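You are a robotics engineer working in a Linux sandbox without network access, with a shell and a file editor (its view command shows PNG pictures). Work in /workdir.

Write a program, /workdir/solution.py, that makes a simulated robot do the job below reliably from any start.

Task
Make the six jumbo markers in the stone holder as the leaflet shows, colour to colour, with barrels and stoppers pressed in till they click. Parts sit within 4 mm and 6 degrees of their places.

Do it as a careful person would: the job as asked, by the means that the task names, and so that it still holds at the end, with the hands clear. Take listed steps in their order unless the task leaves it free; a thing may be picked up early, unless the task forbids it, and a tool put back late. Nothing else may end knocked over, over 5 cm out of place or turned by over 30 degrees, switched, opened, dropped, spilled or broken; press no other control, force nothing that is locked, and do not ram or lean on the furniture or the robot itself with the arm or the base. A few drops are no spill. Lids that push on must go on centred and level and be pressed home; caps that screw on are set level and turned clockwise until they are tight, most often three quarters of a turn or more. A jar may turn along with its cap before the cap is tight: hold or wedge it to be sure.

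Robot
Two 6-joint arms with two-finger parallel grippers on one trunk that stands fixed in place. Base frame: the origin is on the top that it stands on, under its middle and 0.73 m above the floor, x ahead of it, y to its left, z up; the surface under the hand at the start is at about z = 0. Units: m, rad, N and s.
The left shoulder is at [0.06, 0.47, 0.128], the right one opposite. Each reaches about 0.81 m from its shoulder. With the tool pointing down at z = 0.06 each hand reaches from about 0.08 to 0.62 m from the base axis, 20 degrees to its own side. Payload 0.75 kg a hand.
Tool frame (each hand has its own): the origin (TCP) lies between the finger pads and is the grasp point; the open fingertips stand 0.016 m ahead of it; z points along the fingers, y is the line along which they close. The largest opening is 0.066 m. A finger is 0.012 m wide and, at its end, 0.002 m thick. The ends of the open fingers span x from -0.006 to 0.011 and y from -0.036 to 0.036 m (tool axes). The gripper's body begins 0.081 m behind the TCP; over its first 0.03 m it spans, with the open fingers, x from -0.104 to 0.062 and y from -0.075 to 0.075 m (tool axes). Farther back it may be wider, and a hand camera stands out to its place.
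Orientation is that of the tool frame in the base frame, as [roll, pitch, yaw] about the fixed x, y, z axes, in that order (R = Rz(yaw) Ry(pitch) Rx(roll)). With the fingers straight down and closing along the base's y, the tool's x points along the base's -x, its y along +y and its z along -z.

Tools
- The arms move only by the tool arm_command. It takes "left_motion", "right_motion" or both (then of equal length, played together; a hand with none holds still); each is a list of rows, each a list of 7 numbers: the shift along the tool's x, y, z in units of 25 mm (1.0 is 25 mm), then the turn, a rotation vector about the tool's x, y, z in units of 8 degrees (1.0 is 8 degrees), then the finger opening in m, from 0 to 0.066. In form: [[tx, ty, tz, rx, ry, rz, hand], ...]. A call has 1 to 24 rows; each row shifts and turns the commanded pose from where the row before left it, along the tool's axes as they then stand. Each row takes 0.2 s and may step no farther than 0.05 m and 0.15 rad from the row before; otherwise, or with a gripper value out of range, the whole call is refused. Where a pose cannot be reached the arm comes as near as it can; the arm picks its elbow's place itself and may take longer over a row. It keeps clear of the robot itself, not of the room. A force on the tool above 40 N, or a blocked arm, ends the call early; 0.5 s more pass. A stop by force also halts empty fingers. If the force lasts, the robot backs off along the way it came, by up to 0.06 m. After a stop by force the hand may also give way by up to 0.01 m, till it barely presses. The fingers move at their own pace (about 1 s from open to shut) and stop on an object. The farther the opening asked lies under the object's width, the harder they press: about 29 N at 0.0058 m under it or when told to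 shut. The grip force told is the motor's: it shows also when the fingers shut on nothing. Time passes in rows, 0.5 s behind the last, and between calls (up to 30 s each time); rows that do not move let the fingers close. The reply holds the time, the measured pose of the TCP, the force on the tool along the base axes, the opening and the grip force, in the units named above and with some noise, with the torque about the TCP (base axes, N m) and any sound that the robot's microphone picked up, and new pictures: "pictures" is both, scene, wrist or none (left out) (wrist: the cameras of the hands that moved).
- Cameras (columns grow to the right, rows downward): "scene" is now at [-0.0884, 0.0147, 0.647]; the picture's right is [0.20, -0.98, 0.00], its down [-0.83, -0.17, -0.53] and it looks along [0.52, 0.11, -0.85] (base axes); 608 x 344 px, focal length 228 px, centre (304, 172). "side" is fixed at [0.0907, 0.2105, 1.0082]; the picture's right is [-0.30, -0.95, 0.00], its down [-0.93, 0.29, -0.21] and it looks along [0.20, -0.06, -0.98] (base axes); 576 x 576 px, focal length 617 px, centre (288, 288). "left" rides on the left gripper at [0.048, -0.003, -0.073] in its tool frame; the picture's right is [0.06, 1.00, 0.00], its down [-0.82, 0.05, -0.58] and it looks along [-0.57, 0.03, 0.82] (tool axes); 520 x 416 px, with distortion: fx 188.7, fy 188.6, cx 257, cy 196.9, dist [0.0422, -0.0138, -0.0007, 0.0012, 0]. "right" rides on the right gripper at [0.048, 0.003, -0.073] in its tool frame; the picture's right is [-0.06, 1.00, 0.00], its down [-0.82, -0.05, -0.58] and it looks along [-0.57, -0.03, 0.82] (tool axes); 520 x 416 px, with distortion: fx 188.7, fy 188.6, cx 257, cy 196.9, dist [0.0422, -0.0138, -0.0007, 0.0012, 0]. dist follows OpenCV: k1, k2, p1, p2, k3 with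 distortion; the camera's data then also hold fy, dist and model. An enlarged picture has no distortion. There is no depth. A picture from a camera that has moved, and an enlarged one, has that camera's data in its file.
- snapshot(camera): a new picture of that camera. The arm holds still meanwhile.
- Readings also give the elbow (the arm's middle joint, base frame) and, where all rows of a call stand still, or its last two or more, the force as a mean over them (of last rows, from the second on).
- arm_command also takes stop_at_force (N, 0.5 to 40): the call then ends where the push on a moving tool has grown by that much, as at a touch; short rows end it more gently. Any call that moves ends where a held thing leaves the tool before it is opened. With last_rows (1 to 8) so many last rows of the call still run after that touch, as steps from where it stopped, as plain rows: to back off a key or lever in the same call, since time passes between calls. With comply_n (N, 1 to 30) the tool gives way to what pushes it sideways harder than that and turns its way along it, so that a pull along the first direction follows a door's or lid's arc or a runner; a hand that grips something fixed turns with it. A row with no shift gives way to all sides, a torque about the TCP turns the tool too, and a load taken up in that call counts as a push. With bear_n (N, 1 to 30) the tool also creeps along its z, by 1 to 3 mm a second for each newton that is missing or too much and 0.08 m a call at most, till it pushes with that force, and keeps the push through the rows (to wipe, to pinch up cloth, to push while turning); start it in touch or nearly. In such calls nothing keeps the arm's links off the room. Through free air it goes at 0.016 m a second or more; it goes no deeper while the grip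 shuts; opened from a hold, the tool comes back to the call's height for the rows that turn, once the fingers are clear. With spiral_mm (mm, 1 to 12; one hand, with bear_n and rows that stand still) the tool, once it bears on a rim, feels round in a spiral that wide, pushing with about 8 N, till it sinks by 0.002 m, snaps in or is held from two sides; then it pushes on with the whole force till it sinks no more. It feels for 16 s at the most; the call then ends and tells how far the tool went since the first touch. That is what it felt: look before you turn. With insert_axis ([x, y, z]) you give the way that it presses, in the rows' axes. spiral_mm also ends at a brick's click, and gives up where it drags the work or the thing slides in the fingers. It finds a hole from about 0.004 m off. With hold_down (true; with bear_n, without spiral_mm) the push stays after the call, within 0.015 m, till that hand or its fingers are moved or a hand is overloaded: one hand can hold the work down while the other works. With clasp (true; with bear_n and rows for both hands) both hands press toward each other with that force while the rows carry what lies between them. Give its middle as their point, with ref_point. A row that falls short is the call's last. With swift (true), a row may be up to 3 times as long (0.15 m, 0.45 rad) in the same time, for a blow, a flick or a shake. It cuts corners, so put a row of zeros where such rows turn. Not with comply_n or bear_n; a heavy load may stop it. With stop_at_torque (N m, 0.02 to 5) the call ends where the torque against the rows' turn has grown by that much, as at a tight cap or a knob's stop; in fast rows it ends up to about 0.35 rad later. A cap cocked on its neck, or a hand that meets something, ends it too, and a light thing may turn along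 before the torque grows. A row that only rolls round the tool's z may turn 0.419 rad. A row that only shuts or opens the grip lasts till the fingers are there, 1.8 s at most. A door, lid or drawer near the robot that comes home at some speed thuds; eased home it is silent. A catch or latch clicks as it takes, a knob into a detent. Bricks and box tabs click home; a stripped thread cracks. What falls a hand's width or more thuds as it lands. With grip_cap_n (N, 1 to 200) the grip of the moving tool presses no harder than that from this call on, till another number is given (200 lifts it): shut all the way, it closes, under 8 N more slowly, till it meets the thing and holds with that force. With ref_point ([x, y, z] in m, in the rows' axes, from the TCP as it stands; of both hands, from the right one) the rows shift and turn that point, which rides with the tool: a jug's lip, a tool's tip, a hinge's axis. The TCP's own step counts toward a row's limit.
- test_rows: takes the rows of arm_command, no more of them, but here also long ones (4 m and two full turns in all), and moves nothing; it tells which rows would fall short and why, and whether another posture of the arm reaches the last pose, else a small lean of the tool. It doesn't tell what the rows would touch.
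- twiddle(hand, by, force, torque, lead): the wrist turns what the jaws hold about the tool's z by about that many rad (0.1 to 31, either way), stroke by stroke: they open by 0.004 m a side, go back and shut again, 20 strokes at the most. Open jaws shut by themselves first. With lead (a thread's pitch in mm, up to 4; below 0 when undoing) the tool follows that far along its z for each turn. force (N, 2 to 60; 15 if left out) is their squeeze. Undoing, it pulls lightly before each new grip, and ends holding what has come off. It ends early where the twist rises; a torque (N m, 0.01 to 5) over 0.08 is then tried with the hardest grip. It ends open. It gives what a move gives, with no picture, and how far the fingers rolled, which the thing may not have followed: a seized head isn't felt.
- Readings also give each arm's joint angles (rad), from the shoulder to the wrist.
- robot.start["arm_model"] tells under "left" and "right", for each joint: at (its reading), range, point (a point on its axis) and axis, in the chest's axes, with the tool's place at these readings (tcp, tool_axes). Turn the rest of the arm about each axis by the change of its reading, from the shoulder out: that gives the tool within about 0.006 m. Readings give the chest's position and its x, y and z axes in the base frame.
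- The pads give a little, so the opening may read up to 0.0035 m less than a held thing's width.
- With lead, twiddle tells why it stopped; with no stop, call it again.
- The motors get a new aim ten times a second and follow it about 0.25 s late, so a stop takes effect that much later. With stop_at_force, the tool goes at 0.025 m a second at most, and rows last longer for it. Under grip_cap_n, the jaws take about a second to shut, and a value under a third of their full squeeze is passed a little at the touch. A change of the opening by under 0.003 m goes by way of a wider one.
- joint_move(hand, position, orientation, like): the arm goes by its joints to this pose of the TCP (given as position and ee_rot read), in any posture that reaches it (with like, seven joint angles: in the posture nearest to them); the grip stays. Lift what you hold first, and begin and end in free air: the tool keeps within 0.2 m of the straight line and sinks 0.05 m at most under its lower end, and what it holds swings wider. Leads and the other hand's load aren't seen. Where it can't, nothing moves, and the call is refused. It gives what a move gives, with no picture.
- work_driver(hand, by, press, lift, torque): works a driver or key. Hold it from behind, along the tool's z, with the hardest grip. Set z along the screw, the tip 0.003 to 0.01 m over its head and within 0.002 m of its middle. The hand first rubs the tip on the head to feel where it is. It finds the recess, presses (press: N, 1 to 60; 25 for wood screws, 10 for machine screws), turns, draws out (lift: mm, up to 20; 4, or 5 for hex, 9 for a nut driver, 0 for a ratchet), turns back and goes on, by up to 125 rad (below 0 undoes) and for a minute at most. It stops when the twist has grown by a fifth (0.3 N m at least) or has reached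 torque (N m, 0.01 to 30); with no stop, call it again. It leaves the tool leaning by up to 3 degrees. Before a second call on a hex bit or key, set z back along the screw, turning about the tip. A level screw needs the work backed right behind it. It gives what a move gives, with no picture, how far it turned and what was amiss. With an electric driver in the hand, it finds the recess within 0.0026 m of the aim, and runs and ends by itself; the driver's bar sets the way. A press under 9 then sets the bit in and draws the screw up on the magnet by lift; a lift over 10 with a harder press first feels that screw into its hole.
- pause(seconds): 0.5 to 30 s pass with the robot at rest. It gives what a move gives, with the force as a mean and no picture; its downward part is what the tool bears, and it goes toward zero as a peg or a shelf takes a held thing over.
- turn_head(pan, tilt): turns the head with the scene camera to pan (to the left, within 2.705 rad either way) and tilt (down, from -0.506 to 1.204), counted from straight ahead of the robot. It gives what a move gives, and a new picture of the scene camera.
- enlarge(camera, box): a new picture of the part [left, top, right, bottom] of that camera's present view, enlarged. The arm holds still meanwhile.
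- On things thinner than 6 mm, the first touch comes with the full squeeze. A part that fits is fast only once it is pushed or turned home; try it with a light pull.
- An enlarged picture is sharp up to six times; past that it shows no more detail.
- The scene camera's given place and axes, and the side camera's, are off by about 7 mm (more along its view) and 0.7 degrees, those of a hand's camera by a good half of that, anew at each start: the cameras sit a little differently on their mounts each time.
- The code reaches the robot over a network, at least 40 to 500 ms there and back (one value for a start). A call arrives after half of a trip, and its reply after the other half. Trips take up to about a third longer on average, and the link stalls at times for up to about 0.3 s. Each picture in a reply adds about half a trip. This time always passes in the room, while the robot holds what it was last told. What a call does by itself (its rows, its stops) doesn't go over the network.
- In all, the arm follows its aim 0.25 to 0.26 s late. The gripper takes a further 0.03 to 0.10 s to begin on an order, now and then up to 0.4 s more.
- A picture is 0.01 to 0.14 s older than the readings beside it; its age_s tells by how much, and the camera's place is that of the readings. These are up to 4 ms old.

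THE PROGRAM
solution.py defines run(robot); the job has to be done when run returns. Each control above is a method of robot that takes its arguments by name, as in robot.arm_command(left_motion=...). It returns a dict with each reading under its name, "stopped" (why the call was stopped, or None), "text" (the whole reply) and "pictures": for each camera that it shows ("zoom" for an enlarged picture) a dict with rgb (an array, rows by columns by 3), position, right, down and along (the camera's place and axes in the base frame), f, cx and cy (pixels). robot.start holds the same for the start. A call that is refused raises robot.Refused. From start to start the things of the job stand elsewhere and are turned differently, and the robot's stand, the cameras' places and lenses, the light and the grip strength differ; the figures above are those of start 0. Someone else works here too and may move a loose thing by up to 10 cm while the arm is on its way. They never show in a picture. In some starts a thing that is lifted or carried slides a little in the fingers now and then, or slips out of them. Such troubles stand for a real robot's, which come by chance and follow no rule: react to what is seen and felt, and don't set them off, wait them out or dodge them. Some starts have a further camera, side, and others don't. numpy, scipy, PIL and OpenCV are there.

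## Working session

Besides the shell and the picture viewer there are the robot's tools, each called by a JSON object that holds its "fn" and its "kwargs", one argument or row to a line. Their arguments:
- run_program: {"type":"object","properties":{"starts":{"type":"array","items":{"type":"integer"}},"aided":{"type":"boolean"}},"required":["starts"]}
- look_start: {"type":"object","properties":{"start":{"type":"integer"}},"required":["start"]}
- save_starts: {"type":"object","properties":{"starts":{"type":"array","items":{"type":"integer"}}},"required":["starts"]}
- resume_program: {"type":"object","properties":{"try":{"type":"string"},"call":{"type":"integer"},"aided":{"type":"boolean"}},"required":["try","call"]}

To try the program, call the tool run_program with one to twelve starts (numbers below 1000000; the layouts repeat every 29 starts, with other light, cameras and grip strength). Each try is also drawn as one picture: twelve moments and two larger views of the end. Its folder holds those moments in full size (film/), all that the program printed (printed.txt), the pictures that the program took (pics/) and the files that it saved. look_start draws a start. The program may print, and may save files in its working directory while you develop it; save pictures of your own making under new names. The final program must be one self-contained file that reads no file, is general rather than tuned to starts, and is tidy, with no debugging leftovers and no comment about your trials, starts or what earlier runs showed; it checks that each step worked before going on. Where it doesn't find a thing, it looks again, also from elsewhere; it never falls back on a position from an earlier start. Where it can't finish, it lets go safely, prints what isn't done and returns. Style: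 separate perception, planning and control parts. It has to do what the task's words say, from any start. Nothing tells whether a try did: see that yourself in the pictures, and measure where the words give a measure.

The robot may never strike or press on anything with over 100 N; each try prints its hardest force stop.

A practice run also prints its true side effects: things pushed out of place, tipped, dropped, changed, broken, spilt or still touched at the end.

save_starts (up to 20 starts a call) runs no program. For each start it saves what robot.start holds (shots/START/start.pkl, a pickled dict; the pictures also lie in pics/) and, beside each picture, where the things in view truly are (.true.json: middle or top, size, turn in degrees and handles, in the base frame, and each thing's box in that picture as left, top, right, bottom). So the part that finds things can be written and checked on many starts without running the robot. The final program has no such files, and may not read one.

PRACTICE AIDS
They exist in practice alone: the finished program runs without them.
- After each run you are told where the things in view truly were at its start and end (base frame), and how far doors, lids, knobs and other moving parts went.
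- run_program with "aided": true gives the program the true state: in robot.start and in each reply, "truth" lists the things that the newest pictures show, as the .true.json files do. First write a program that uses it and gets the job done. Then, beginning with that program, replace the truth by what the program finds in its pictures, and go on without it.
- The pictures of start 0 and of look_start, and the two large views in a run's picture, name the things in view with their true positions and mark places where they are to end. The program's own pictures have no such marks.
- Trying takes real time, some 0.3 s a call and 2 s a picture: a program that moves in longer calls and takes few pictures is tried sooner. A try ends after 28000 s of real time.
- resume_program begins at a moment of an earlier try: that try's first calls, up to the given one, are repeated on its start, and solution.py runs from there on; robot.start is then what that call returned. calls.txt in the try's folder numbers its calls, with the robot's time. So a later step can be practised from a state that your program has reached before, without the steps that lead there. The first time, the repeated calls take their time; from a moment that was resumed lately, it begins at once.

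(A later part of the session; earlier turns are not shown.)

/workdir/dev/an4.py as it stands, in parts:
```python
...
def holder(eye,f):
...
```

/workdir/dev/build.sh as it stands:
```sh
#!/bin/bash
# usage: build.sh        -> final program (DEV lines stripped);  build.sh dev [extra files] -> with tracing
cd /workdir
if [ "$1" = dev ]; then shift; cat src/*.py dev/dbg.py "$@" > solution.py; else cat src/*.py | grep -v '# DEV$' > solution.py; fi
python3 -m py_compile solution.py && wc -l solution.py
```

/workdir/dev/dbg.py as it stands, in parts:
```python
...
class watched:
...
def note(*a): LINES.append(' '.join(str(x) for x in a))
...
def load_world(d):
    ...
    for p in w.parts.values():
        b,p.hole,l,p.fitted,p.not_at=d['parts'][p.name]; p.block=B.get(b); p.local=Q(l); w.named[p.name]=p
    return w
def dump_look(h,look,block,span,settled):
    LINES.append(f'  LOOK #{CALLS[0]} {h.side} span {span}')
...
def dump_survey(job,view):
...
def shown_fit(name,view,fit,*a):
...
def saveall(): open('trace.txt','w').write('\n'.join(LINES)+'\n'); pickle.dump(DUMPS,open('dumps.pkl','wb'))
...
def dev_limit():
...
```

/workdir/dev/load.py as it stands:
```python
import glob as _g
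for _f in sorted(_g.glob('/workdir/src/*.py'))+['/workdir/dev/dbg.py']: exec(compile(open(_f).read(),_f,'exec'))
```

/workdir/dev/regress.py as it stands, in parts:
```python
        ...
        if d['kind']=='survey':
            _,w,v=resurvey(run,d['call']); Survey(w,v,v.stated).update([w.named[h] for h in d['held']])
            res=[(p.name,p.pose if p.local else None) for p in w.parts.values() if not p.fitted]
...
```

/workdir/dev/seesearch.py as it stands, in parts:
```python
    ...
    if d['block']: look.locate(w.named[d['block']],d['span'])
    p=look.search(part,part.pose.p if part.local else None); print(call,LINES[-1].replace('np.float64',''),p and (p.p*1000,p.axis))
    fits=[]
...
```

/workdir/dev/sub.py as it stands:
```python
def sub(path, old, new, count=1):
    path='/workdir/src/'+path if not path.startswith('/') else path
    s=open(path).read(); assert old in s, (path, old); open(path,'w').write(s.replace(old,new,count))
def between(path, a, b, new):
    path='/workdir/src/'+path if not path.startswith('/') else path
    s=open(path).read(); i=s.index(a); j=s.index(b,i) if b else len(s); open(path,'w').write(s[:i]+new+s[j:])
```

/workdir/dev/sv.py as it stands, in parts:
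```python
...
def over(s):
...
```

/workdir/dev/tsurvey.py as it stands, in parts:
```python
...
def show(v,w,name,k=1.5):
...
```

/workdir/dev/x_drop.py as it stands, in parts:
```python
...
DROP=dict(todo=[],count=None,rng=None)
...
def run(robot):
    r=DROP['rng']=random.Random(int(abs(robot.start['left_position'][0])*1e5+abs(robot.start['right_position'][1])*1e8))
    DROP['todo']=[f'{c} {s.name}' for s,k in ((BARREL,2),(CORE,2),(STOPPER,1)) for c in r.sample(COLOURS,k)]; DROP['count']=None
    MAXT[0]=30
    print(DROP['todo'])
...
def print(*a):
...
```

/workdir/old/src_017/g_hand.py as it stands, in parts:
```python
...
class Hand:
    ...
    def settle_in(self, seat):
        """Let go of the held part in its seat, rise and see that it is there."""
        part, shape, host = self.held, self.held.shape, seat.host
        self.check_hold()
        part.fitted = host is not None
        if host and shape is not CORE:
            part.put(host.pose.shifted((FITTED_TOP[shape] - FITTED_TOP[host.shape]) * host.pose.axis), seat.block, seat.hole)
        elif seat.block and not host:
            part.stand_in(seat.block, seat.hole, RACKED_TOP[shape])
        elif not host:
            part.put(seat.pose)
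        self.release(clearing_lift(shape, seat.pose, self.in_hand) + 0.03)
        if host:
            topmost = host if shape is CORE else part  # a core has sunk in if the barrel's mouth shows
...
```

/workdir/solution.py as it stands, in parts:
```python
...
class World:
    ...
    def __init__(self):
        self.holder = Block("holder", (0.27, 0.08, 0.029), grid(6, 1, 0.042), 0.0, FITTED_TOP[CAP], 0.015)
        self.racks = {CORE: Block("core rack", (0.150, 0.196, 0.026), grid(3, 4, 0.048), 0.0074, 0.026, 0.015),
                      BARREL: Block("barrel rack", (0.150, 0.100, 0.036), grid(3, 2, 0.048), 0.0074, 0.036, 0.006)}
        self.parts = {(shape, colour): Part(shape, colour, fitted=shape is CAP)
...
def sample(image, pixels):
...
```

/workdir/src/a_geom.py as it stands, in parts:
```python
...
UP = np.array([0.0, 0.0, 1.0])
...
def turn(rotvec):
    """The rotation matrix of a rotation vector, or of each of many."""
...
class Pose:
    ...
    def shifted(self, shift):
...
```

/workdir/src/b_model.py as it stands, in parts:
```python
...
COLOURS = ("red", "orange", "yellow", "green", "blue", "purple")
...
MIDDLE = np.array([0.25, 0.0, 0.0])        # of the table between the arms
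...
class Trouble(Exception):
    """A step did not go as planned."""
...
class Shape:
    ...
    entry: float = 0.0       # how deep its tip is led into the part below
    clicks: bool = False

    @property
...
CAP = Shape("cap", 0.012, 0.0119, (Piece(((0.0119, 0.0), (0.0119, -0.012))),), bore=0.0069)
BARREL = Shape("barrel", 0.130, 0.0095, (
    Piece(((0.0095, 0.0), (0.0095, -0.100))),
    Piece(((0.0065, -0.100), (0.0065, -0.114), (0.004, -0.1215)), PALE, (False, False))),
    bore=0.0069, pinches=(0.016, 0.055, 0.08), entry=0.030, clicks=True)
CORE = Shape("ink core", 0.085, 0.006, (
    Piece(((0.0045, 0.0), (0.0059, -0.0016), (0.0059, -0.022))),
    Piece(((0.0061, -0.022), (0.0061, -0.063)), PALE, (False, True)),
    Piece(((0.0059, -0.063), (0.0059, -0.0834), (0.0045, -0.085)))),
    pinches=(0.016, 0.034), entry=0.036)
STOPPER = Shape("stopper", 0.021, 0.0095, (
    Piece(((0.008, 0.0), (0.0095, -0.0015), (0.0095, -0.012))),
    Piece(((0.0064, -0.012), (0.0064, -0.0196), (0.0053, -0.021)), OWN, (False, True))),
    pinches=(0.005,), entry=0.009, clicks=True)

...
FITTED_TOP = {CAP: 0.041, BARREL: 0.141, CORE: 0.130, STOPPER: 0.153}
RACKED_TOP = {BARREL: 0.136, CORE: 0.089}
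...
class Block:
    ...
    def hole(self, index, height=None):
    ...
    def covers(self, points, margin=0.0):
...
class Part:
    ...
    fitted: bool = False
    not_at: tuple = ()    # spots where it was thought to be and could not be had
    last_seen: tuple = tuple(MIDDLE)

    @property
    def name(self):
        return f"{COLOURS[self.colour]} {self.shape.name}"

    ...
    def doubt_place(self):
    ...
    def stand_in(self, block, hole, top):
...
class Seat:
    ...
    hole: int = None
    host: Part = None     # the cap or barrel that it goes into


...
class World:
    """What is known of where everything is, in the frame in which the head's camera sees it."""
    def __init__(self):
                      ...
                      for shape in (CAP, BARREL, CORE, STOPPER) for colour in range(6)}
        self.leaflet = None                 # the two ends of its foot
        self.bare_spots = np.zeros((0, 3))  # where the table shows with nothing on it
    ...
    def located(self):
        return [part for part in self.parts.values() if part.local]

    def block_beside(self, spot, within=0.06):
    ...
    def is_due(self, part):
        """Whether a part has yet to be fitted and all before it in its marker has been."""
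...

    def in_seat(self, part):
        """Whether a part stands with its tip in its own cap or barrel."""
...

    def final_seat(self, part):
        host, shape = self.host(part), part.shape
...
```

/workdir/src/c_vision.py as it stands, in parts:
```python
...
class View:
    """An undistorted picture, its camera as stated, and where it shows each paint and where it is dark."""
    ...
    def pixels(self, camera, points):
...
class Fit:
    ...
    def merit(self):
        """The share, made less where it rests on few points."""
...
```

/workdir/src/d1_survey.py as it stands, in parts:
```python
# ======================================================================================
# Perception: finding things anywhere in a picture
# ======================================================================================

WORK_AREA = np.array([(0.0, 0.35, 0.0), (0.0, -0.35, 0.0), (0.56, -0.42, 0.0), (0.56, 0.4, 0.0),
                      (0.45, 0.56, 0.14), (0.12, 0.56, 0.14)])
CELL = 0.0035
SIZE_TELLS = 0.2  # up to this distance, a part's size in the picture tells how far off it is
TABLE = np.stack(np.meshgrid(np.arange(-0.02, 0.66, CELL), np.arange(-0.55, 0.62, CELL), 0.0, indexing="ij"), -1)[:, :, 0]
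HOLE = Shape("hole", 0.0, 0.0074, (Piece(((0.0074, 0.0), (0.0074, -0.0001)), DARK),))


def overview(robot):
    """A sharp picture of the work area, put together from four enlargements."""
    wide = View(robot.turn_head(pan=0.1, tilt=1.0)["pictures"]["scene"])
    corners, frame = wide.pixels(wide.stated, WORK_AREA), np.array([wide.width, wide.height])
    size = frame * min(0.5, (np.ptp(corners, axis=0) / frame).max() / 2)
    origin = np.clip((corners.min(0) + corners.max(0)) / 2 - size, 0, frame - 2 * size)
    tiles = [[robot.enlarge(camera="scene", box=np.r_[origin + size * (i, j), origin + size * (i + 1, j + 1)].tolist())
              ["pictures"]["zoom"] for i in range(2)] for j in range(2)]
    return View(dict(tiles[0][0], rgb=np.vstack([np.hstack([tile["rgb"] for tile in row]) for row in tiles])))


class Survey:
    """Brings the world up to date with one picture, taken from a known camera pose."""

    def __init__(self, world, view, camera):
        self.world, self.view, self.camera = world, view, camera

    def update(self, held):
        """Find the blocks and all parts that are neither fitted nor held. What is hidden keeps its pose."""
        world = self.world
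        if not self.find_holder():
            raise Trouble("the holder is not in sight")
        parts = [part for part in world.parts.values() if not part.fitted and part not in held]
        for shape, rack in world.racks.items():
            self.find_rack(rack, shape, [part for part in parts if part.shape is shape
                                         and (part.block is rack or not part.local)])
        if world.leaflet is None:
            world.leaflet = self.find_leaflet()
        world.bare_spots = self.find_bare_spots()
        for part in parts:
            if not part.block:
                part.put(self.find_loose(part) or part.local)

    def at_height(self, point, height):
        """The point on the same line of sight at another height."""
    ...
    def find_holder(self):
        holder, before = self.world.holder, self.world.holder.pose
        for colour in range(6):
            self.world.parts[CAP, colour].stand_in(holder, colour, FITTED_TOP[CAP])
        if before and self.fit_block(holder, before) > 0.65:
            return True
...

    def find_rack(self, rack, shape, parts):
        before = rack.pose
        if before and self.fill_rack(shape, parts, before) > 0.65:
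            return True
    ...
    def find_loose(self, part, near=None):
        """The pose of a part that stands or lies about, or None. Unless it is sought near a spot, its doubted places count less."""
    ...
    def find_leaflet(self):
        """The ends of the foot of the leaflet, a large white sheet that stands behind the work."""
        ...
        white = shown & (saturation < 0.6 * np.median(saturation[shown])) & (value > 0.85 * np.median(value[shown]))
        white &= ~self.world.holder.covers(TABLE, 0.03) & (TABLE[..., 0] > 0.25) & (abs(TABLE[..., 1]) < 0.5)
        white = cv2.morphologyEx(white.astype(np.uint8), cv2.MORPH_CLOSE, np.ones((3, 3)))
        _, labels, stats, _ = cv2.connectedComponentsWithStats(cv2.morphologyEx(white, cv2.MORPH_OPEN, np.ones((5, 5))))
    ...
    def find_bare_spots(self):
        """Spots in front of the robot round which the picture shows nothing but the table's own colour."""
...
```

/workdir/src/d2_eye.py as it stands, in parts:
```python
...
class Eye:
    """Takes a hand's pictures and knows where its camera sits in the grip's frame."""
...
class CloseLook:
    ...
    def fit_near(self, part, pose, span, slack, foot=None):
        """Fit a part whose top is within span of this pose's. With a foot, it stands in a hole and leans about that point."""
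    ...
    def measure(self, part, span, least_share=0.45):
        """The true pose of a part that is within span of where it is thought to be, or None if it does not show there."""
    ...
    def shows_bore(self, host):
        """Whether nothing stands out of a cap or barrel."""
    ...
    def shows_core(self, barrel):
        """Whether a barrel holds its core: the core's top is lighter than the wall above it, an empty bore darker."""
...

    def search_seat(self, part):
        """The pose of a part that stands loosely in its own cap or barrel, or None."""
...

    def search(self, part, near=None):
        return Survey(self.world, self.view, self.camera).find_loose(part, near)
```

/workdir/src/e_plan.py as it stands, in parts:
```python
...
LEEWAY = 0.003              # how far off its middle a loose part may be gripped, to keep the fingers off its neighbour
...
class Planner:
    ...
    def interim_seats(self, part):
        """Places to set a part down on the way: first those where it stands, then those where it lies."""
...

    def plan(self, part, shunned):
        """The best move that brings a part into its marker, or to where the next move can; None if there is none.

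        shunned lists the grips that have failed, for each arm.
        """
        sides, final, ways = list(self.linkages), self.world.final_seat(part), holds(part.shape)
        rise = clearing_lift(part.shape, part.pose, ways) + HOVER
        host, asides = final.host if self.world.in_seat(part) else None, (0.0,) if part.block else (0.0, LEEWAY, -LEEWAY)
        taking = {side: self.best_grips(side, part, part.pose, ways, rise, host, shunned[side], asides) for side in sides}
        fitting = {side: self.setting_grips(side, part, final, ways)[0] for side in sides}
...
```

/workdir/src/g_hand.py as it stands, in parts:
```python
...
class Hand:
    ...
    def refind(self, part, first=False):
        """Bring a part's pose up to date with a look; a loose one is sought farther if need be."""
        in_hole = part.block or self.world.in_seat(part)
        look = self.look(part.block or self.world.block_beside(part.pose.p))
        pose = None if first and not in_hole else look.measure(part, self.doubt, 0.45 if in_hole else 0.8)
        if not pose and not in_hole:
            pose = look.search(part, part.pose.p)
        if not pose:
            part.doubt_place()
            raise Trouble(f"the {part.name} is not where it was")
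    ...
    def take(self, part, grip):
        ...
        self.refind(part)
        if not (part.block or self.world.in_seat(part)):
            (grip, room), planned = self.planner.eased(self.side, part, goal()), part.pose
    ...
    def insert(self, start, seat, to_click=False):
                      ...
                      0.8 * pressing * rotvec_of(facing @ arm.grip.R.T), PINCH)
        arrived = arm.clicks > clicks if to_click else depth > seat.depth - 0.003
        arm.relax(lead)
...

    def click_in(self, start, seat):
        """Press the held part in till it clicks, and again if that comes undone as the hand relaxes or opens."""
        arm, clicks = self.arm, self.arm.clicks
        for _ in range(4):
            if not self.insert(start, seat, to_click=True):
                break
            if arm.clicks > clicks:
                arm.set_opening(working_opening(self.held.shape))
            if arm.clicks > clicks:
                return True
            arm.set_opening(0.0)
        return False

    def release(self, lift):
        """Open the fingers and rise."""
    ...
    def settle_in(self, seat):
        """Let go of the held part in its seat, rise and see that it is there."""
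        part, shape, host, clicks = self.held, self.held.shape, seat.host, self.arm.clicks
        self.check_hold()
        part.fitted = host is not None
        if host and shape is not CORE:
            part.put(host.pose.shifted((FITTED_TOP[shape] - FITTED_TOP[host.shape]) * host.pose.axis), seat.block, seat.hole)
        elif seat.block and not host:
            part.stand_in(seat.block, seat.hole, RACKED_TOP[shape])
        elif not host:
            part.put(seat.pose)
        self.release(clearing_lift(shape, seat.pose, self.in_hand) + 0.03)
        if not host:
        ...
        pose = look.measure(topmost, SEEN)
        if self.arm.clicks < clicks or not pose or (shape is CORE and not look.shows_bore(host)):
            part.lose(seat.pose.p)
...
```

```bash
cd /workdir; export OMP_NUM_THREADS=1 OPENBLAS_NUM_THREADS=1; cat > /tmp/e.py <<'EOF'
exec(open('/workdir/dev/sub.py').read())
# ---- model
sub('b_model.py', '''    clicks: bool = False
''', '''    clicks: int = 0          # if it clicks in: how many clicks its marker has then given
''')
sub('b_model.py', 'entry=0.030, clicks=True)', 'entry=0.030, clicks=1)')
sub('b_model.py', 'entry=0.009, clicks=True)', 'entry=0.009, clicks=2)')
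between('b_model.py', '    def in_seat(self, part):', '    def final_seat', '')
sub('b_model.py', '''        self.leaflet = None   ''', '''        for colour in range(6):
            self.parts[CAP, colour].stand_in(self.holder, colour, FITTED_TOP[CAP])
        self.leaflet = None   ''')
sub('b_model.py', "return [part for part in self.parts.values() if part.local]",
    "return [part for part in self.parts.values() if part.local and (not part.block or part.block.pose)]")
sub('b_model.py', '''    host: Part = None     # the cap or barrel that it goes into
''', '''    host: Part = None     # the cap or barrel that it goes into
''')
# ---- survey
between('d1_survey.py', 'def overview(robot):', '    def at_height', '''def sharpened(robot, camera, reply, area):
    """A sharp picture of an area in a camera's present view, put together from four enlargements."""
    wide = View(reply["pictures"][camera])
    corners, frame = wide.pixels(wide.stated, area), np.array([wide.width, wide.height])
    size = frame * min(0.5, (np.ptp(corners, axis=0) / frame).max() / 2)
    origin = np.clip((corners.min(0) + corners.max(0)) / 2 - size, 0, frame - 2 * size)
    tiles = [[robot.enlarge(camera=camera, box=np.r_[origin + size * (i, j), origin + size * (i + 1, j + 1)].tolist())
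              ["pictures"]["zoom"] for i in range(2)] for j in range(2)]
    return View(dict(tiles[0][0], rgb=np.vstack([np.hstack([tile["rgb"] for tile in row]) for row in tiles])))


def overviews(robot):
    """Pictures of the table, each taken when it is asked for: from the head, from the side, and to the left and right."""
    yield sharpened(robot, "scene", robot.turn_head(pan=0.1, tilt=1.0), WORK_AREA)
    if "side" in robot.start["pictures"]:
        yield sharpened(robot, "side", robot.snapshot(camera="side"), WORK_AREA)
    for pan in (0.6, -0.5):
        yield sharpened(robot, "scene", robot.turn_head(pan=pan, tilt=1.0), WORK_AREA @ turn(pan * UP).T)


class Survey:
    """Brings the world up to date with one picture, taken from a known camera pose."""

    def __init__(self, world, view, camera):
        self.world, self.view, self.camera = world, view, camera

    def update(self, blocks, held):
        """Find these blocks and the parts that are neither fitted nor held; return the blocks that do not show.

        What is hidden keeps its pose.
        """
        world = self.world
        parts = [part for part in world.parts.values() if not part.fitted and part not in held]
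        missed = [world.holder] if world.holder in blocks and not self.find_holder() else []
        missed += [rack for shape, rack in world.racks.items() if rack in blocks and not self.find_rack(
            shape, [part for part in parts if part.shape is shape and (part.block is rack or not part.local)])]
        if world.leaflet is None:
            world.leaflet = self.find_leaflet()
        world.bare_spots = self.find_bare_spots()
        for part in parts:
            if not part.block and world.racks.get(part.shape) not in missed:
                part.put(self.find_loose(part) or part.local)
        return missed

''')
sub('d1_survey.py', '''        for colour in range(6):
            self.world.parts[CAP, colour].stand_in(holder, colour, FITTED_TOP[CAP])
        if before''', '''        if before''')
sub('d1_survey.py', '''    def find_rack(self, rack, shape, parts):
        before = rack.pose
''', '''    def find_rack(self, shape, parts):
        rack = self.world.racks[shape]
        before = rack.pose
''')
sub('d1_survey.py', '''        white &= ~self.world.holder.covers(TABLE, 0.03) & (TABLE[..., 0] > 0.25) & (abs(TABLE[..., 1]) < 0.5)
''', '''        white &= (TABLE[..., 0] > 0.25) & (abs(TABLE[..., 1]) < 0.5)
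        if self.world.holder.pose:
            white &= ~self.world.holder.covers(TABLE, 0.03)
''')
# ---- eye
between('d2_eye.py', '    def search_seat(self, part):', '    def search(self', '''    def search_seats(self, part, seats):
        """The pose of a part that stands in one of these seats, perhaps high and leaning, with its block and hole."""
        def fitted(seat, depth):
            mouth = seat.pose(part.shape.tip + seat.depth * UP)
            pose = seat.pose.shifted((seat.depth - depth) * seat.pose.axis)
            return *self.fit_near(part, pose, 0.15 * part.shape.length, (0.0006, 0.0006, 0.002, 0.1, 0.1, 0.001), mouth), seat

        pose, fit, seat = max((fitted(seat, depth) for seat in seats for depth in np.arange(seat.depth, 0.0, -0.003)),
                              key=lambda entry: entry[1].merit())
        shown_fit("in seat " + part.name, self.view, fit, (pose.p - seat.pose.p) * 1000, pose.axis, seat.hole)  # DEV
        return (pose, seat.block, seat.hole) if fit.merit() > 0.6 else (None, None, None)

''')
# ---- plan
sub('e_plan.py', '''        host, asides = final.host if self.world.in_seat(part) else None, (0.0,) if part.block else (0.0, LEEWAY, -LEEWAY)
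''', '''        host = final.host if part.block is final.block else None
        asides = (0.0,) if part.block else (0.0, LEEWAY, -LEEWAY)
''')
# ---- hand
sub('g_hand.py', '''        in_hole = part.block or self.world.in_seat(part)
        look = self.look(part.block or self.world.block_beside(part.pose.p))
        pose = None if first and not in_hole else look.measure(part, self.doubt, 0.45 if in_hole else 0.8)
        if not pose and not in_hole:
            pose = look.search(part, part.pose.p)
''', '''        look = self.look(part.block or self.world.block_beside(part.pose.p))
        if part.block:
            pose = look.measure(part, self.doubt)
        else:
            pose = (not first and look.measure(part, self.doubt, least_share=0.8)) or look.search(part, part.pose.p)
''')
sub('g_hand.py', "if not (part.block or self.world.in_seat(part)):", "if not part.block:")
sub('g_hand.py', "arrived = arm.clicks > clicks if to_click else depth > seat.depth - 0.003", "arrived = arm.clicks > clicks or depth > seat.depth - 0.004")
between('g_hand.py', '    def click_in(self', '    def release(self', '''    def click_in(self, start, seat):
        """Like insert, but press on for a click, and again if there is none or it comes undone as the hand relaxes."""
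        clicks = self.arm.clicks
        for _ in range(3):
            if not self.insert(start, seat, to_click=True):
                return False
            if self.arm.clicks > clicks:
                break
        return True

''')
sub('g_hand.py', '''        part, shape, host, clicks = self.held, self.held.shape, seat.host, self.arm.clicks
        self.check_hold()
        part.fitted = host is not None
        if host and shape is not CORE:
            part.put(host.pose.shifted((FITTED_TOP[shape] - FITTED_TOP[host.shape]) * host.pose.axis), seat.block, seat.hole)
        elif seat.block and not host:
            part.stand_in(seat.block, seat.hole, RACKED_TOP[shape])
        elif not host:
            part.put(seat.pose)
''', '''        part, shape, host = self.held, self.held.shape, seat.host
        self.check_hold()
        if host and shape is CORE:
            part.fitted = True
        elif host:
            part.put(host.pose.shifted((FITTED_TOP[shape] - FITTED_TOP[host.shape]) * host.pose.axis), seat.block, seat.hole)
        elif seat.block:
            part.stand_in(seat.block, seat.hole, RACKED_TOP[shape])
        else:
            part.put(seat.pose)
''')
sub('g_hand.py', "if self.arm.clicks < clicks or not pose or (shape", "if not pose or (shape")
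open('/workdir/src/h_job.py','w').write('''# ======================================================================================
# Control: the whole job
# ======================================================================================

MOVES_PER_PART = 16
SEARCHES_PER_PART = 2


class Job:
    """Makes the markers part by part, and looks at the whole table anew after anything untoward."""

    def __init__(self, robot):
        self.robot, self.world = robot, World()
        arms = [Arm(robot, side) for side in ("left", "right")]
        self.planner = Planner(self.world, {arm.side: arm.linkage for arm in arms})
        self.hands = {arm.side: Hand(arm, Eye(robot, arm.side), self.planner) for arm in arms}
        self.mishaps = (Trouble, ValueError, robot.Refused)
        self.surveyed = False             # whether the last survey can still be trusted
        self.clicks = [0] * len(COLOURS)  # for each marker: those that were heard and have not come undone

    def use(self, side):
        for hand in self.hands.values():
            if hand.side != side:
                hand.park()
        return self.hands[side]

    # ---------------------------------------------------------------- finding out

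    def survey(self):
        for hand in sorted(self.hands.values(), key=lambda hand: hand.parked):
            hand.park()
            hand.calibrate()
        held = [hand.held for hand in self.hands.values() if hand.holding()]
        missed = [self.world.holder, *self.world.racks.values()]
        for view in overviews(self.robot):
            dump_survey(self, view)  # DEV
            missed = Survey(self.world, view, view.stated).update(missed, held)
            if not missed:
                break
        if self.world.holder in missed:
            raise Trouble("the holder is not in sight")
        self.surveyed = True

    def look_at(self, spot, distance):
        return self.use(self.planner.nearer_side(spot)).look_from(spot, distance)

    def seek(self, part):
        """Look with the hands' cameras for a part that the head does not see: in its marker, its rack and all over."""
        host, rack_seats = self.world.host(part), self.world.rack_seats(part)
        note("SEEK", part.name, part.last_seen)  # DEV
        look = self.look_at(host.pose.p, part.shape.length / 2 + 0.03)
        if not look.shows_bore(host):
            part.put(*look.search_seats(part, [self.world.final_seat(part)]))
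        elif part.shape is CORE:
            part.fitted = look.shows_core(host)
        if rack_seats and not (part.fitted or part.local):
            look = self.look_at(np.mean([seat.pose.p for seat in rack_seats], axis=0), 0.08)
            part.put(*look.search_seats(part, rack_seats))
        for tried, spot in enumerate(self.planner.search_spots(part)):
            if part.fitted or part.local:
                break
            part.put(self.look_at(spot, 0.18).search(part, None if tried else spot))
        if not (part.fitted or part.local):
            part.vain_searches += 1
            raise Trouble(f"the {part.name} is nowhere in sight")

    def count_clicks(self, part):
        """Count what was heard toward a part's marker. A barrel or stopper in its seat is only fitted with its click."""
        for hand in self.hands.values():
            self.clicks[part.colour] += hand.arm.clicks
            hand.arm.clicks = 0
        if part.shape.clicks and part.block is self.world.holder:
            part.fitted = self.clicks[part.colour] >= part.shape.clicks
            note("CLICKS", part.name, self.clicks, part.fitted)  # DEV

    # ---------------------------------------------------------------- moving parts

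    def move(self, part):
        """Take a part and bring it into its marker, or to where the next move can."""
        move = self.planner.plan(part)
        if not move:
            print(f"there is no way to take the {part.name} where it seems to be; looking again")
            note("NOWAY", part.name, part.pose.p, part.pose.axis)  # DEV
            self.surveyed = not part.block  # a loose part is then sought from close by
            part.doubt_place()
            return
        note("TAKE", part.name, move.side, round(move.cost, 1), part.pose.p, part.pose.axis)  # DEV
        hand = self.use(move.side)
        try:
            hand.take(part, move.grip)
        except Trouble:
            part.failed_moves += (move,)
            raise
        self.carry(hand, move.seat)

    def carry(self, hand, seat):
        """Bring the held part into a seat, or if that fails, set it down somewhere."""
        part, shunned = hand.held, []
        for attempt in range(7):
            move = self.planner.plan_held(hand.side, part, hand.in_hand, [seat], shunned) if seat and attempt < 4 else None
            if not move:
                for seats in self.planner.interim_seats(part):
                    move = move or self.planner.plan_held(hand.side, part, hand.in_hand, seats, shunned)
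            if not move:
                break
            note("PUT", part.name, hand.side, round(move.cost, 1), "final" if move.seat.host else move.seat.pose.p)  # DEV
            with suppress(Replan):
                hand.put(move.grip, move.seat)
            if not hand.held:
                return
            note("REPLAN put")  # DEV
            shunned += [move.grip] * (attempt > 0)
        hand.lay_down()
        self.surveyed = False

    def clear_hands(self):
        """Set down what is still held, and take both hands away from the work."""
        for hand in sorted(self.hands.values(), key=lambda hand: hand.parked):
            for attempt in range(3):
                with suppress(*self.mishaps):
                    if hand.holding() and attempt == 0:
                        self.carry(hand, None)
                    if hand.holding():
                        hand.lay_down()
                    hand.park()

    # ---------------------------------------------------------------- the steps in their order

    def advance(self, part):
        """Do the next thing that brings a part nearer to its place."""
        if not self.surveyed:
            self.survey()
        hand = next((hand for hand in self.hands.values() if hand.holding()), None)
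        if hand:
            self.carry(hand, self.world.final_seat(part) if hand.held is part else None)
        elif part.local:
            self.move(part)
        else:
            self.seek(part)

    def fit(self, part):
        part.vain_searches = 0
        for _ in range(MOVES_PER_PART):
            try:
                with suppress(Replan):
                    self.advance(part)
            except self.mishaps as mishap:
                note("TROUBLE", mishap, "" if isinstance(mishap, Trouble) else traceback.format_exc())  # DEV
                print(f"{mishap}; looking again")
                dev_limit()  # DEV
                self.surveyed = False
            self.count_clicks(part)
            if part.fitted or part.vain_searches == SEARCHES_PER_PART:
                return

    def work(self):
        for shape in (BARREL, CORE, STOPPER):
            self.surveyed = False
            for colour in 2 * list(range(len(COLOURS))):  # a part that has failed gets a second turn
                part = self.world.parts[shape, colour]
                if self.world.is_due(part):
                    self.fit(part)

    def report(self):
        missing = [part.name for part in self.world.parts.values() if not part.fitted]
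        print("Not fitted: " + ", ".join(missing) if missing else "All six markers are made.")


def run(robot):
    robot = watched(robot)  # DEV
    job = Job(robot)
    try:
        job.work()
    finally:
        job.clear_hands()
        saveall()  # DEV
        job.report()
''')
sub('b_model.py', '''    not_at: tuple = ()    # spots where it was thought to be and could not be had
    last_seen: tuple = tuple(MIDDLE)
''', '''    last_seen: tuple = tuple(MIDDLE)
    not_at: tuple = ()    # spots where it was thought to be and could not be had
    failed_moves: tuple = ()
    vain_searches: int = 0
''')
sub('e_plan.py', '''    def plan(self, part, shunned):
        """The best move that brings a part into its marker, or to where the next move can; None if there is none.

        shunned lists the grips that have failed, for each arm.
        """
''', '''    def plan(self, part):
        """The best move that brings a part into its marker, or to where the next move can; None if there is none."""
''')
sub('e_plan.py', '''        taking = {side: self.best_grips''', '''        shunned = {side: [move.grip for move in part.failed_moves if move.side == side] for side in sides}
        taking = {side: self.best_grips''')
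sub('/workdir/dev/regress.py', "update([w.named[h]", "update([w.holder,*w.racks.values()],[w.named[h]")
sub('/workdir/dev/dbg.py', "b,p.hole,l,p.fitted,p.not_at=d['parts'][p.name]; p.block=B.get(b); p.local=Q(l); w.named[p.name]=p",
   "w.named[p.name]=p\n        if p.shape is CAP: continue\n        b,p.hole,l,p.fitted,p.not_at=d['parts'][p.name]; p.block=B.get(b); p.local=Q(l)")
EOF
python3 /tmp/e.py; grep -n "in_seat\|spare_clicks\|overview(" src/*.py dev/*.py | cut -c1-140; cat dev/load.py
```

```text
dev/x3.py:5:    v=overview(robot)
import glob as _g
for _f in sorted(_g.glob('/workdir/src/*.py'))+['/workdir/dev/dbg.py']: exec(compile(open(_f).read(),_f,'exec'))
```

```bash
cd /workdir; export OMP_NUM_THREADS=1 OPENBLAS_NUM_THREADS=1; cat > /tmp/e.py <<'EOF'
exec(open('/workdir/dev/sub.py').read())
sub('h_job.py', 'MOVES_PER_PART = 16', 'STEPS_PER_PART = 24')
sub('h_job.py', 'range(MOVES_PER_PART)', 'range(STEPS_PER_PART)')
sub('h_job.py', '''        self.mishaps = (Trouble, ValueError, robot.Refused)
''', '')
sub('h_job.py', 'with suppress(*self.mishaps):', 'with suppress(Exception):')
sub('h_job.py', 'except self.mishaps as mishap:', 'except Exception as mishap:  # whatever it was, the way on is to look again')
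sub('h_job.py', 'axis=0), 0.08)', 'axis=0), 0.1)')
sub('d2_eye.py', '''            return *self.fit_near(part, pose, 0.15 * part.shape.length, (0.0006, 0.0006, 0.002, 0.1, 0.1, 0.001), mouth), seat
''', '''            slack = (0.0006, 0.0006, 0.002, 0.1, 0.1, 0.001)
            return (*self.fit_near(part, pose, 0.15 * part.shape.length, slack, mouth), seat)
''')
EOF
python3 /tmp/e.py
cat > dev/x_blind.py <<'EOF'
# dev hook: blocks and racked parts that the head misses; clicks that do not come at the first press
import random
B=dict()
_update=Survey.update
def update(self,blocks,held):
    w=self.world; B['n']+=1
    if B['n']<=B['views']:
        blind=[b for b in blocks if b.name==B['block']]
        missed=_update(self,[b for b in blocks if b not in blind],held)+blind
        for p in w.parts.values():
            if w.racks.get(p.shape) in blind: p.put(None)
    else: missed=_update(self,blocks,held)
    for p in w.parts.values():
        if p.name in B['unseen'] and not p.fitted and p.block is not w.holder: p.put(None)
    return missed
Survey.update=update
_seek=Job.seek
def seek(self,part):
    _seek(self,part)
    if part.name in B['unseen']: B['unseen'].remove(part.name)
Job.seek=seek
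_click=Hand.click_in
def click_in(self,start,seat):
    if self.held.name in B['noclick']:
        B['noclick'].remove(self.held.name); note('NOCLICK'); return self.insert(start,seat)
    return _click(self,start,seat)
Hand.click_in=click_in
_run2=run
def run(robot):
    r=random.Random(int(abs(robot.start['left_position'][0])*1e5+abs(robot.start['right_position'][1])*1e8))
    B.update(n=0,views=1,block=r.choice(['holder','core rack','barrel rack']),
      unseen=[f'{c} {s.name}' for s in (BARREL,CORE) for c in r.sample(COLOURS,1)],
      noclick=[f'{c} {s.name}' for s,k in ((BARREL,2),(STOPPER,4)) for c in r.sample(COLOURS,k)])
    print(B,'side' in robot.start['pictures'])
    _run2(robot)
EOF
dev/build.sh dev dev/x_blind.py; for i in $(seq 0 39); do ls shots/$i/pics | grep -q side && echo -n "$i "; done; echo; for r in runs/022*; do ls $r/pics | grep -q side && echo -n "$r "; done; python3 --version
```

```text
2187 solution.py
0 1 2 3 4 5 6 7 8 9 10 11 12 13 14 15 16 17 18 19 20 21 22 23 24 25 26 27 28 29 30 31 32 33 34 35 36 37 38 39 
runs/022_start1049 runs/022_start1050 runs/022_start1052 runs/022_start1055 runs/022_start1058 runs/022_start1059 runs/022_start1062 runs/022_start1068 runs/022_start1073 runs/022_start1074 runs/022_start1075 runs/022_start1076 Python 3.13.15
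```

{"fn": "run_program", "kwargs": {
  "starts": [1044,1045,1046]
}}

```text
start 1044: the program ran to its end; ended at 1339 s after 1301 calls; force stops 0; side effects: none; picture: runs/023_start1044/film.png
truly, at the start (base frame, m): stone marker holder middle [0.286, 0.15, 0.02], turned -90.0 degrees; red ink core middle [0.362, -0.176, 0.047], turned -90.0 degrees; orange ink core middle [0.41, -0.176, 0.047], turned -90.0 degrees; yellow ink core middle [0.362, -0.08, 0.047], turned -90.0 degrees; green ink core middle [0.41, -0.128, 0.047], turned -90.0 degrees; blue ink core middle [0.362, -0.128, 0.047], turned -90.0 degrees; purple ink core middle [0.41, -0.08, 0.047], turned -90.0 degrees; red marker barrel middle [0.353, 0.429, 0.071], turned -70.0 degrees; red end stopper middle [0.277, -0.04, 0.011], turned -147.0 degrees; orange marker barrel middle [0.292, 0.458, 0.071], turned -70.0 degrees; orange end stopper middle [0.178, 0.013, 0.011], turned -59.0 degrees; yellow marker barrel middle [0.369, 0.383, 0.071], turned -70.0 degrees; yellow end stopper middle [0.218, 0.039, 0.011], turned -107.0 degrees; green marker barrel middle [0.324, 0.367, 0.071], turned -70.0 degrees; green end stopper middle [0.358, 0.07, 0.011], turned -52.0 degrees; blue marker barrel middle [0.337, 0.474, 0.071], turned -70.0 degrees
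truly, at the end (base frame, m): stone marker holder middle [0.286, 0.15, 0.02], turned -90.0 degrees; red ink core middle [0.285, 0.255, 0.087], turned -49.0 degrees; orange ink core middle [0.286, 0.212, 0.087], turned -69.0 degrees; yellow ink core middle [0.285, 0.17, 0.087], turned -80.0 degrees; green ink core middle [0.287, 0.129, 0.087], turned -100.0 degrees; blue ink core middle [0.286, 0.088, 0.087], turned -96.0 degrees; purple ink core middle [0.285, 0.046, 0.087], turned -91.0 degrees; red marker barrel middle [0.286, 0.255, 0.075], turned -131.0 degrees; red end stopper middle [0.286, 0.255, 0.142], turned -121.0 degrees; orange marker barrel middle [0.286, 0.213, 0.075], turned -25.0 degrees; orange end stopper middle [0.285, 0.213, 0.142], turned -55.0 degrees; yellow marker barrel middle [0.286, 0.171, 0.075], turned -36.0 degrees; yellow end stopper middle [0.286, 0.171, 0.142], turned -162.0 degrees; green marker barrel middle [0.286, 0.129, 0.075], turned -85.0 degrees; green end stopper middle [0.286, 0.129, 0.142], turned -25.0 degrees; blue marker barrel middle [0.286, 0.087, 0.075], turned -138.0 degrees
{'n': 0, 'views': 1, 'block': 'barrel rack', 'unseen': ['yellow barrel', 'blue ink core'], 'noclick': ['orange barrel', 'purple barrel', 'orange stopper', 'blue stopper', 'red stopper', 'green stopper']} True
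the purple stopper is not where it was; looking again
All six markers are made.

start 1045: the program ran to its end; ended at 1366 s after 1228 calls; force stops 0; side effects: none; picture: runs/023_start1045/film.png
truly, at the start (base frame, m): stone marker holder middle [0.313, 0.058, 0.02], turned -84.0 degrees; red ink core middle [0.347, -0.253, 0.047], turned -90.0 degrees; orange ink core middle [0.395, -0.253, 0.047], turned -90.0 degrees; yellow ink core middle [0.347, -0.157, 0.047], turned -90.0 degrees; green ink core middle [0.395, -0.205, 0.047], turned -90.0 degrees; blue ink core middle [0.347, -0.205, 0.047], turned -90.0 degrees; purple ink core middle [0.395, -0.157, 0.047], turned -90.0 degrees; red marker barrel middle [0.282, 0.298, 0.071], turned -93.0 degrees; red end stopper middle [0.211, -0.174, 0.011], turned 16.0 degrees; orange marker barrel middle [0.237, 0.349, 0.071], turned -93.0 degrees; orange end stopper middle [0.219, 0.095, 0.011], turned -173.0 degrees; yellow marker barrel middle [0.279, 0.25, 0.071], turned -93.0 degrees; yellow end stopper middle [0.402, -0.101, 0.011], turned -89.0 degrees; green marker barrel middle [0.231, 0.253, 0.071], turned -93.0 degrees; green end stopper middle [0.333, -0.299, 0.011], turned -158.0 degrees; blue marker barrel middle [0.285, 0.346, 0.071], turned -93.0 degrees
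truly, at the end (base frame, m): stone marker holder middle [0.313, 0.058, 0.02], turned -84.0 degrees; red ink core middle [0.302, 0.163, 0.087], turned -157.0 degrees; orange ink core middle [0.306, 0.12, 0.087], turned -130.0 degrees; yellow ink core middle [0.312, 0.078, 0.087], turned -39.0 degrees; green ink core middle [0.315, 0.038, 0.087], turned -106.0 degrees; blue ink core middle [0.32, -0.006, 0.087], turned -55.0 degrees; purple ink core middle [0.326, -0.045, 0.087], turned -51.0 degrees; red marker barrel middle [0.302, 0.162, 0.075], turned -132.0 degrees; red end stopper middle [0.302, 0.162, 0.142], turned 78.0 degrees; orange marker barrel middle [0.307, 0.12, 0.075], turned -6.0 degrees; orange end stopper middle [0.307, 0.12, 0.142], turned -175.0 degrees; yellow marker barrel middle [0.311, 0.079, 0.075], turned -16.0 degrees; yellow end stopper middle [0.311, 0.079, 0.142], turned -114.0 degrees; green marker barrel middle [0.316, 0.037, 0.075], turned -78.0 degrees; green end stopper middle [0.316, 0.038, 0.142], turned -178.0 degrees; blue marker barrel middle [0.32, -0.005, 0.075], turned -127.0 degrees
{'n': 0, 'views': 1, 'block': 'core rack', 'unseen': ['green barrel', 'orange ink core'], 'noclick': ['green barrel', 'blue barrel', 'green stopper', 'blue stopper', 'purple stopper', 'orange stopper']} True
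the red stopper is not where it was; looking again
the purple stopper is not where it was; looking again
All six markers are made.

start 1046: the program ran to its end; ended at 1465 s after 1111 calls; force stops 0; side effects: none; picture: runs/023_start1046/film.png
truly, at the start (base frame, m): stone marker holder middle [0.206, 0.063, 0.02], turned -77.0 degrees; red ink core middle [0.313, -0.298, 0.047], turned -91.0 degrees; orange ink core middle [0.361, -0.299, 0.047], turned -91.0 degrees; yellow ink core middle [0.314, -0.202, 0.047], turned -91.0 degrees; green ink core middle [0.362, -0.251, 0.047], turned -91.0 degrees; blue ink core middle [0.314, -0.25, 0.047], turned -91.0 degrees; purple ink core middle [0.362, -0.203, 0.047], turned -91.0 degrees; red marker barrel middle [0.249, 0.336, 0.071], turned -119.0 degrees; red end stopper middle [0.385, -0.044, 0.011], turned -111.0 degrees; orange marker barrel middle [0.23, 0.401, 0.071], turned -119.0 degrees; orange end stopper middle [0.331, -0.166, 0.011], turned -106.0 degrees; yellow marker barrel middle [0.225, 0.294, 0.071], turned -119.0 degrees; yellow end stopper middle [0.346, -0.022, 0.011], turned 18.0 degrees; green marker barrel middle [0.183, 0.317, 0.071], turned -119.0 degrees; green end stopper middle [0.478, -0.307, 0.011], turned 165.0 degrees; blue marker barrel middle [0.272, 0.378, 0.071], turned -119.0 degrees
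truly, at the end (base frame, m): stone marker holder middle [0.207, 0.063, 0.02], turned -77.0 degrees; red ink core middle [0.182, 0.165, 0.087], turned -69.0 degrees; orange ink core middle [0.193, 0.124, 0.087], turned -76.0 degrees; yellow ink core middle [0.203, 0.083, 0.087], turned -20.0 degrees; green ink core middle [0.21, 0.044, 0.087], turned -82.0 degrees; blue ink core middle [0.222, 0.002, 0.087], turned -47.0 degrees; purple ink core middle [0.231, -0.037, 0.087], turned -57.0 degrees; red marker barrel middle [0.183, 0.165, 0.075], turned -138.0 degrees; red end stopper middle [0.183, 0.165, 0.142], turned -138.0 degrees; orange marker barrel middle [0.192, 0.125, 0.075], turned -167.0 degrees; orange end stopper middle [0.192, 0.124, 0.142], turned 63.0 degrees; yellow marker barrel middle [0.202, 0.084, 0.075], turned -169.0 degrees; yellow end stopper middle [0.202, 0.083, 0.142], turned -11.0 degrees; green marker barrel middle [0.211, 0.043, 0.075], turned 171.0 degrees; green end stopper middle [0.211, 0.044, 0.142], turned -114.0 degrees; blue marker barrel middle [0.221, 0.002, 0.075], turned 172.0 degrees
{'n': 0, 'views': 1, 'block': 'barrel rack', 'unseen': ['red barrel', 'yellow ink core'], 'noclick': ['yellow barrel', 'purple barrel', 'purple stopper', 'blue stopper', 'orange stopper', 'red stopper']} True
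All six markers are made.
```

```bash
cd /workdir; dev/build.sh dev; for r in 1044 1045 1046; do echo == $r; grep -E '^SURVEY|^  block|in seat|^SEEK|bore' runs/023_start$r/trace.txt | sed 's/np.float64//g' | cut -c1-110 | awk '/^SURVEY/{n++} n<3 || !/block|bore/' | awk '{k=substr($0,1,14)} /block/{if(k==p){last=$0;next}} {if(last)print last; last=""; print; p=k}' | head -24; grep -A60 NOCLICK runs/023_start$r/trace.txt | grep -E 'NOCLICK|CLICKS|took|TAKE|heard|REPLAN|TROUBLE' | sed 's/.*heard/heard/; s/np.float64//g' | cut -c1-60 | tr '\n' '|' | sed 's/NOCLICK/\nNOCLICK/g; s/\[[0-9, ]*\]//g; s/\([0-9]\.[0-9]\)[0-9]*/\1/g' | cut -c1-230; echo; done
```

```text
2152 solution.py
== 1044
SURVEY #11
  block holder [0.29 0.15 0.  ] 337 0.98 6
  block core rack [ 0.34 -0.13  0.  ] 395 0.94 6
  block core rack [ 0.34 -0.13  0.  ] 395 0.94 6
SURVEY #16
  block barrel rack [0.33 0.42 0.  ] 328 0.87 6
  block barrel rack [0.33 0.42 0.  ] 328 0.87 6
SEEK yellow barrel ((0.25), (0.0), (0.0))
  bore yellow cap 20 20
    in seat yellow barrel 80 0.9 [ 1.58 -0.77 -5.06] [ 0.   -0.01  1.  ] 0
SURVEY #379
SEEK blue ink core ((0.25), (0.0), (0.0))
    in seat blue ink core 60 1.0 [-0.12 -0.09 -3.17] [0.   0.01 1.  ] 7
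SURVEY #764
SURVEY #1262

NOCLICK|REPLAN put|
NOCLICK|REPLAN put|
NOCLICK|CLICKS red stopper  False|TAKE red stopper left 0.0 [0.2 0.2 0.1] [ 0. -0.  1.]|  took red stopper [-2.2  0.7  6.9] 25.9 [-|
NOCLICK|CLICKS orange stopper  False|TAKE orange stopper left 0.3 [0.2 0.2 0.1] [0.   0.0 1. |  took orange stopper [-1.8  0.6  6.7 ] 17.9 |
NOCLICK|CLICKS green stopper  False|TAKE green stopper left 0.2 [0.2 0.1 0.1] [0.0 0.0 1.  |  took green stopper [-2.1  0.2  6.3] 18.3 |
NOCLICK|CLICKS blue stopper  False|TAKE blue stopper left 0.2 [0.2 0.0 0.1] [ 0.0 -0.0  1.|  took blue stopper [-2.1 -0.6  7.1] 26.3 [-|

== 1045
SURVEY #11
  block holder [0.32 0.07 0.  ] 358 0.98 6
  block barrel rack [0.27 0.32 0.  ] 438 0.85 6
  block barrel rack [0.27 0.32 0.  ] 438 0.85 6
SURVEY #16
  block core rack [ 0.32 -0.21  0.  ] 370 0.93 6
  block core rack [ 0.32 -0.21  0.  ] 370 0.93 6
SEEK green barrel ((0.25), (0.0), (0.0))
  bore green cap 22 22
    in seat green barrel 94 0.94 [-0.11 -0.7  -3.25] [ 0. -0.  1.] 3
SURVEY #380
SEEK orange ink core ((0.25), (0.0), (0.0))
    in seat orange ink core 57 0.92 [-1.23 -0.72 -1.38] [-0.03 -0.01  1.  ] 0
SURVEY #684
SURVEY #702
SURVEY #1124

NOCLICK|REPLAN put|
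NOCLICK|REPLAN put|
NOCLICK|CLICKS orange stopper  False|TAKE orange stopper left 0.2 [0.3 0.1 0.1] [0.0 0.0 1. |  took orange stopper [-0.8  1.1  7.4] 17.9 |
NOCLICK|CLICKS green stopper  False|TAKE green stopper right 0.1 [0.3 0.0 0.1] [0.0 0.0 1. |  took green stopper [-3.7  0.4  7.7 ] 33.8 [|
NOCLICK|CLICKS blue stopper  False|TAKE blue stopper right 0.1 [0.3 0.0 0.1] [0.   0.0 1.  |  took blue stopper [-3.3 -0.4  8.0] 35.2 [-|
NOCLICK|CLICKS purple stopper  False|TAKE purple stopper right 0.0 [ 0.3 -0.0  0.1] [-0.0  0.|  took purple stopper [-2.3  0.0  5.4] 26.4|

== 1046
SURVEY #11
  block holder [0.21 0.06 0.  ] 368 0.98 6
  block core rack [ 0.29 -0.26  0.  ] 401 0.93 6
  block core rack [ 0.29 -0.26  0.  ] 401 0.93 6
SURVEY #16
  block barrel rack [0.22 0.34 0.  ] 371 0.86 6
  block barrel rack [0.22 0.34 0.  ] 371 0.86 6
SEEK red barrel ((0.25), (0.0), (0.0))
  bore red cap 26 26
    in seat red barrel 75 0.91 [ 0.41 -0.15 -3.66] [-0. -0.  1.] 1
SURVEY #376
SEEK yellow ink core ((0.25), (0.0), (0.0))
    in seat yellow ink core 55 0.83 [ 0.42  1.4  -3.91] [-0.    0.02  1.  ] 5
SURVEY #662

NOCLICK|REPLAN put|
NOCLICK|REPLAN put|
NOCLICK|CLICKS red stopper  False|TAKE red stopper left 0.0 [0.1 0.1 0.1] [-0.0 -0.0  1. |  took red stopper [-2.0 -0.2  7.7] 25.7 [-|
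NOCLICK|CLICKS orange stopper  False|TAKE orange stopper left 0.1 [0.1 0.1 0.1] [-0.    0.0  |  took orange stopper [-2.5  0.3  5.6] 26.3 |
NOCLICK|CLICKS blue stopper  False|TAKE blue stopper left 0.0 [ 0.2 -0.    0.1] [0.   0.0 1.|  took blue stopper [-2.8  0.1  7.0] 25.9 [|
NOCLICK|CLICKS purple stopper  False|TAKE purple stopper right 0.0 [ 0.2 -0.0  0.1] [-0.0  0.|  took purple stopper [-3.2 -0.3  6.7] 26.4|
```

```bash
cd /workdir; cp -r src old/src_023; python3 - <<'EOF'
exec(open('/workdir/dev/sub.py').read())
sub('/workdir/dev/x_drop.py','((BARREL,2),(CORE,2),(STOPPER,1))','((BARREL,1),(CORE,1),(STOPPER,1))')
sub('/workdir/dev/x_drop.py','MAXT[0]=30',"MAXT[0]=14; DROP['blind']=r.choice([0,0,2,3])")
open('/workdir/dev/x_drop.py','a').write('''
_update=Survey.update
def update(self,blocks,held):
    if DROP['blind']>0:
        DROP['blind']-=1; return _update(self,[b for b in blocks if b is not self.world.holder],held)+[self.world.holder]
    return _update(self,blocks,held)
Survey.update=update
''')
EOF
dev/build.sh dev dev/x_drop.py
```

```text
2191 solution.py
```

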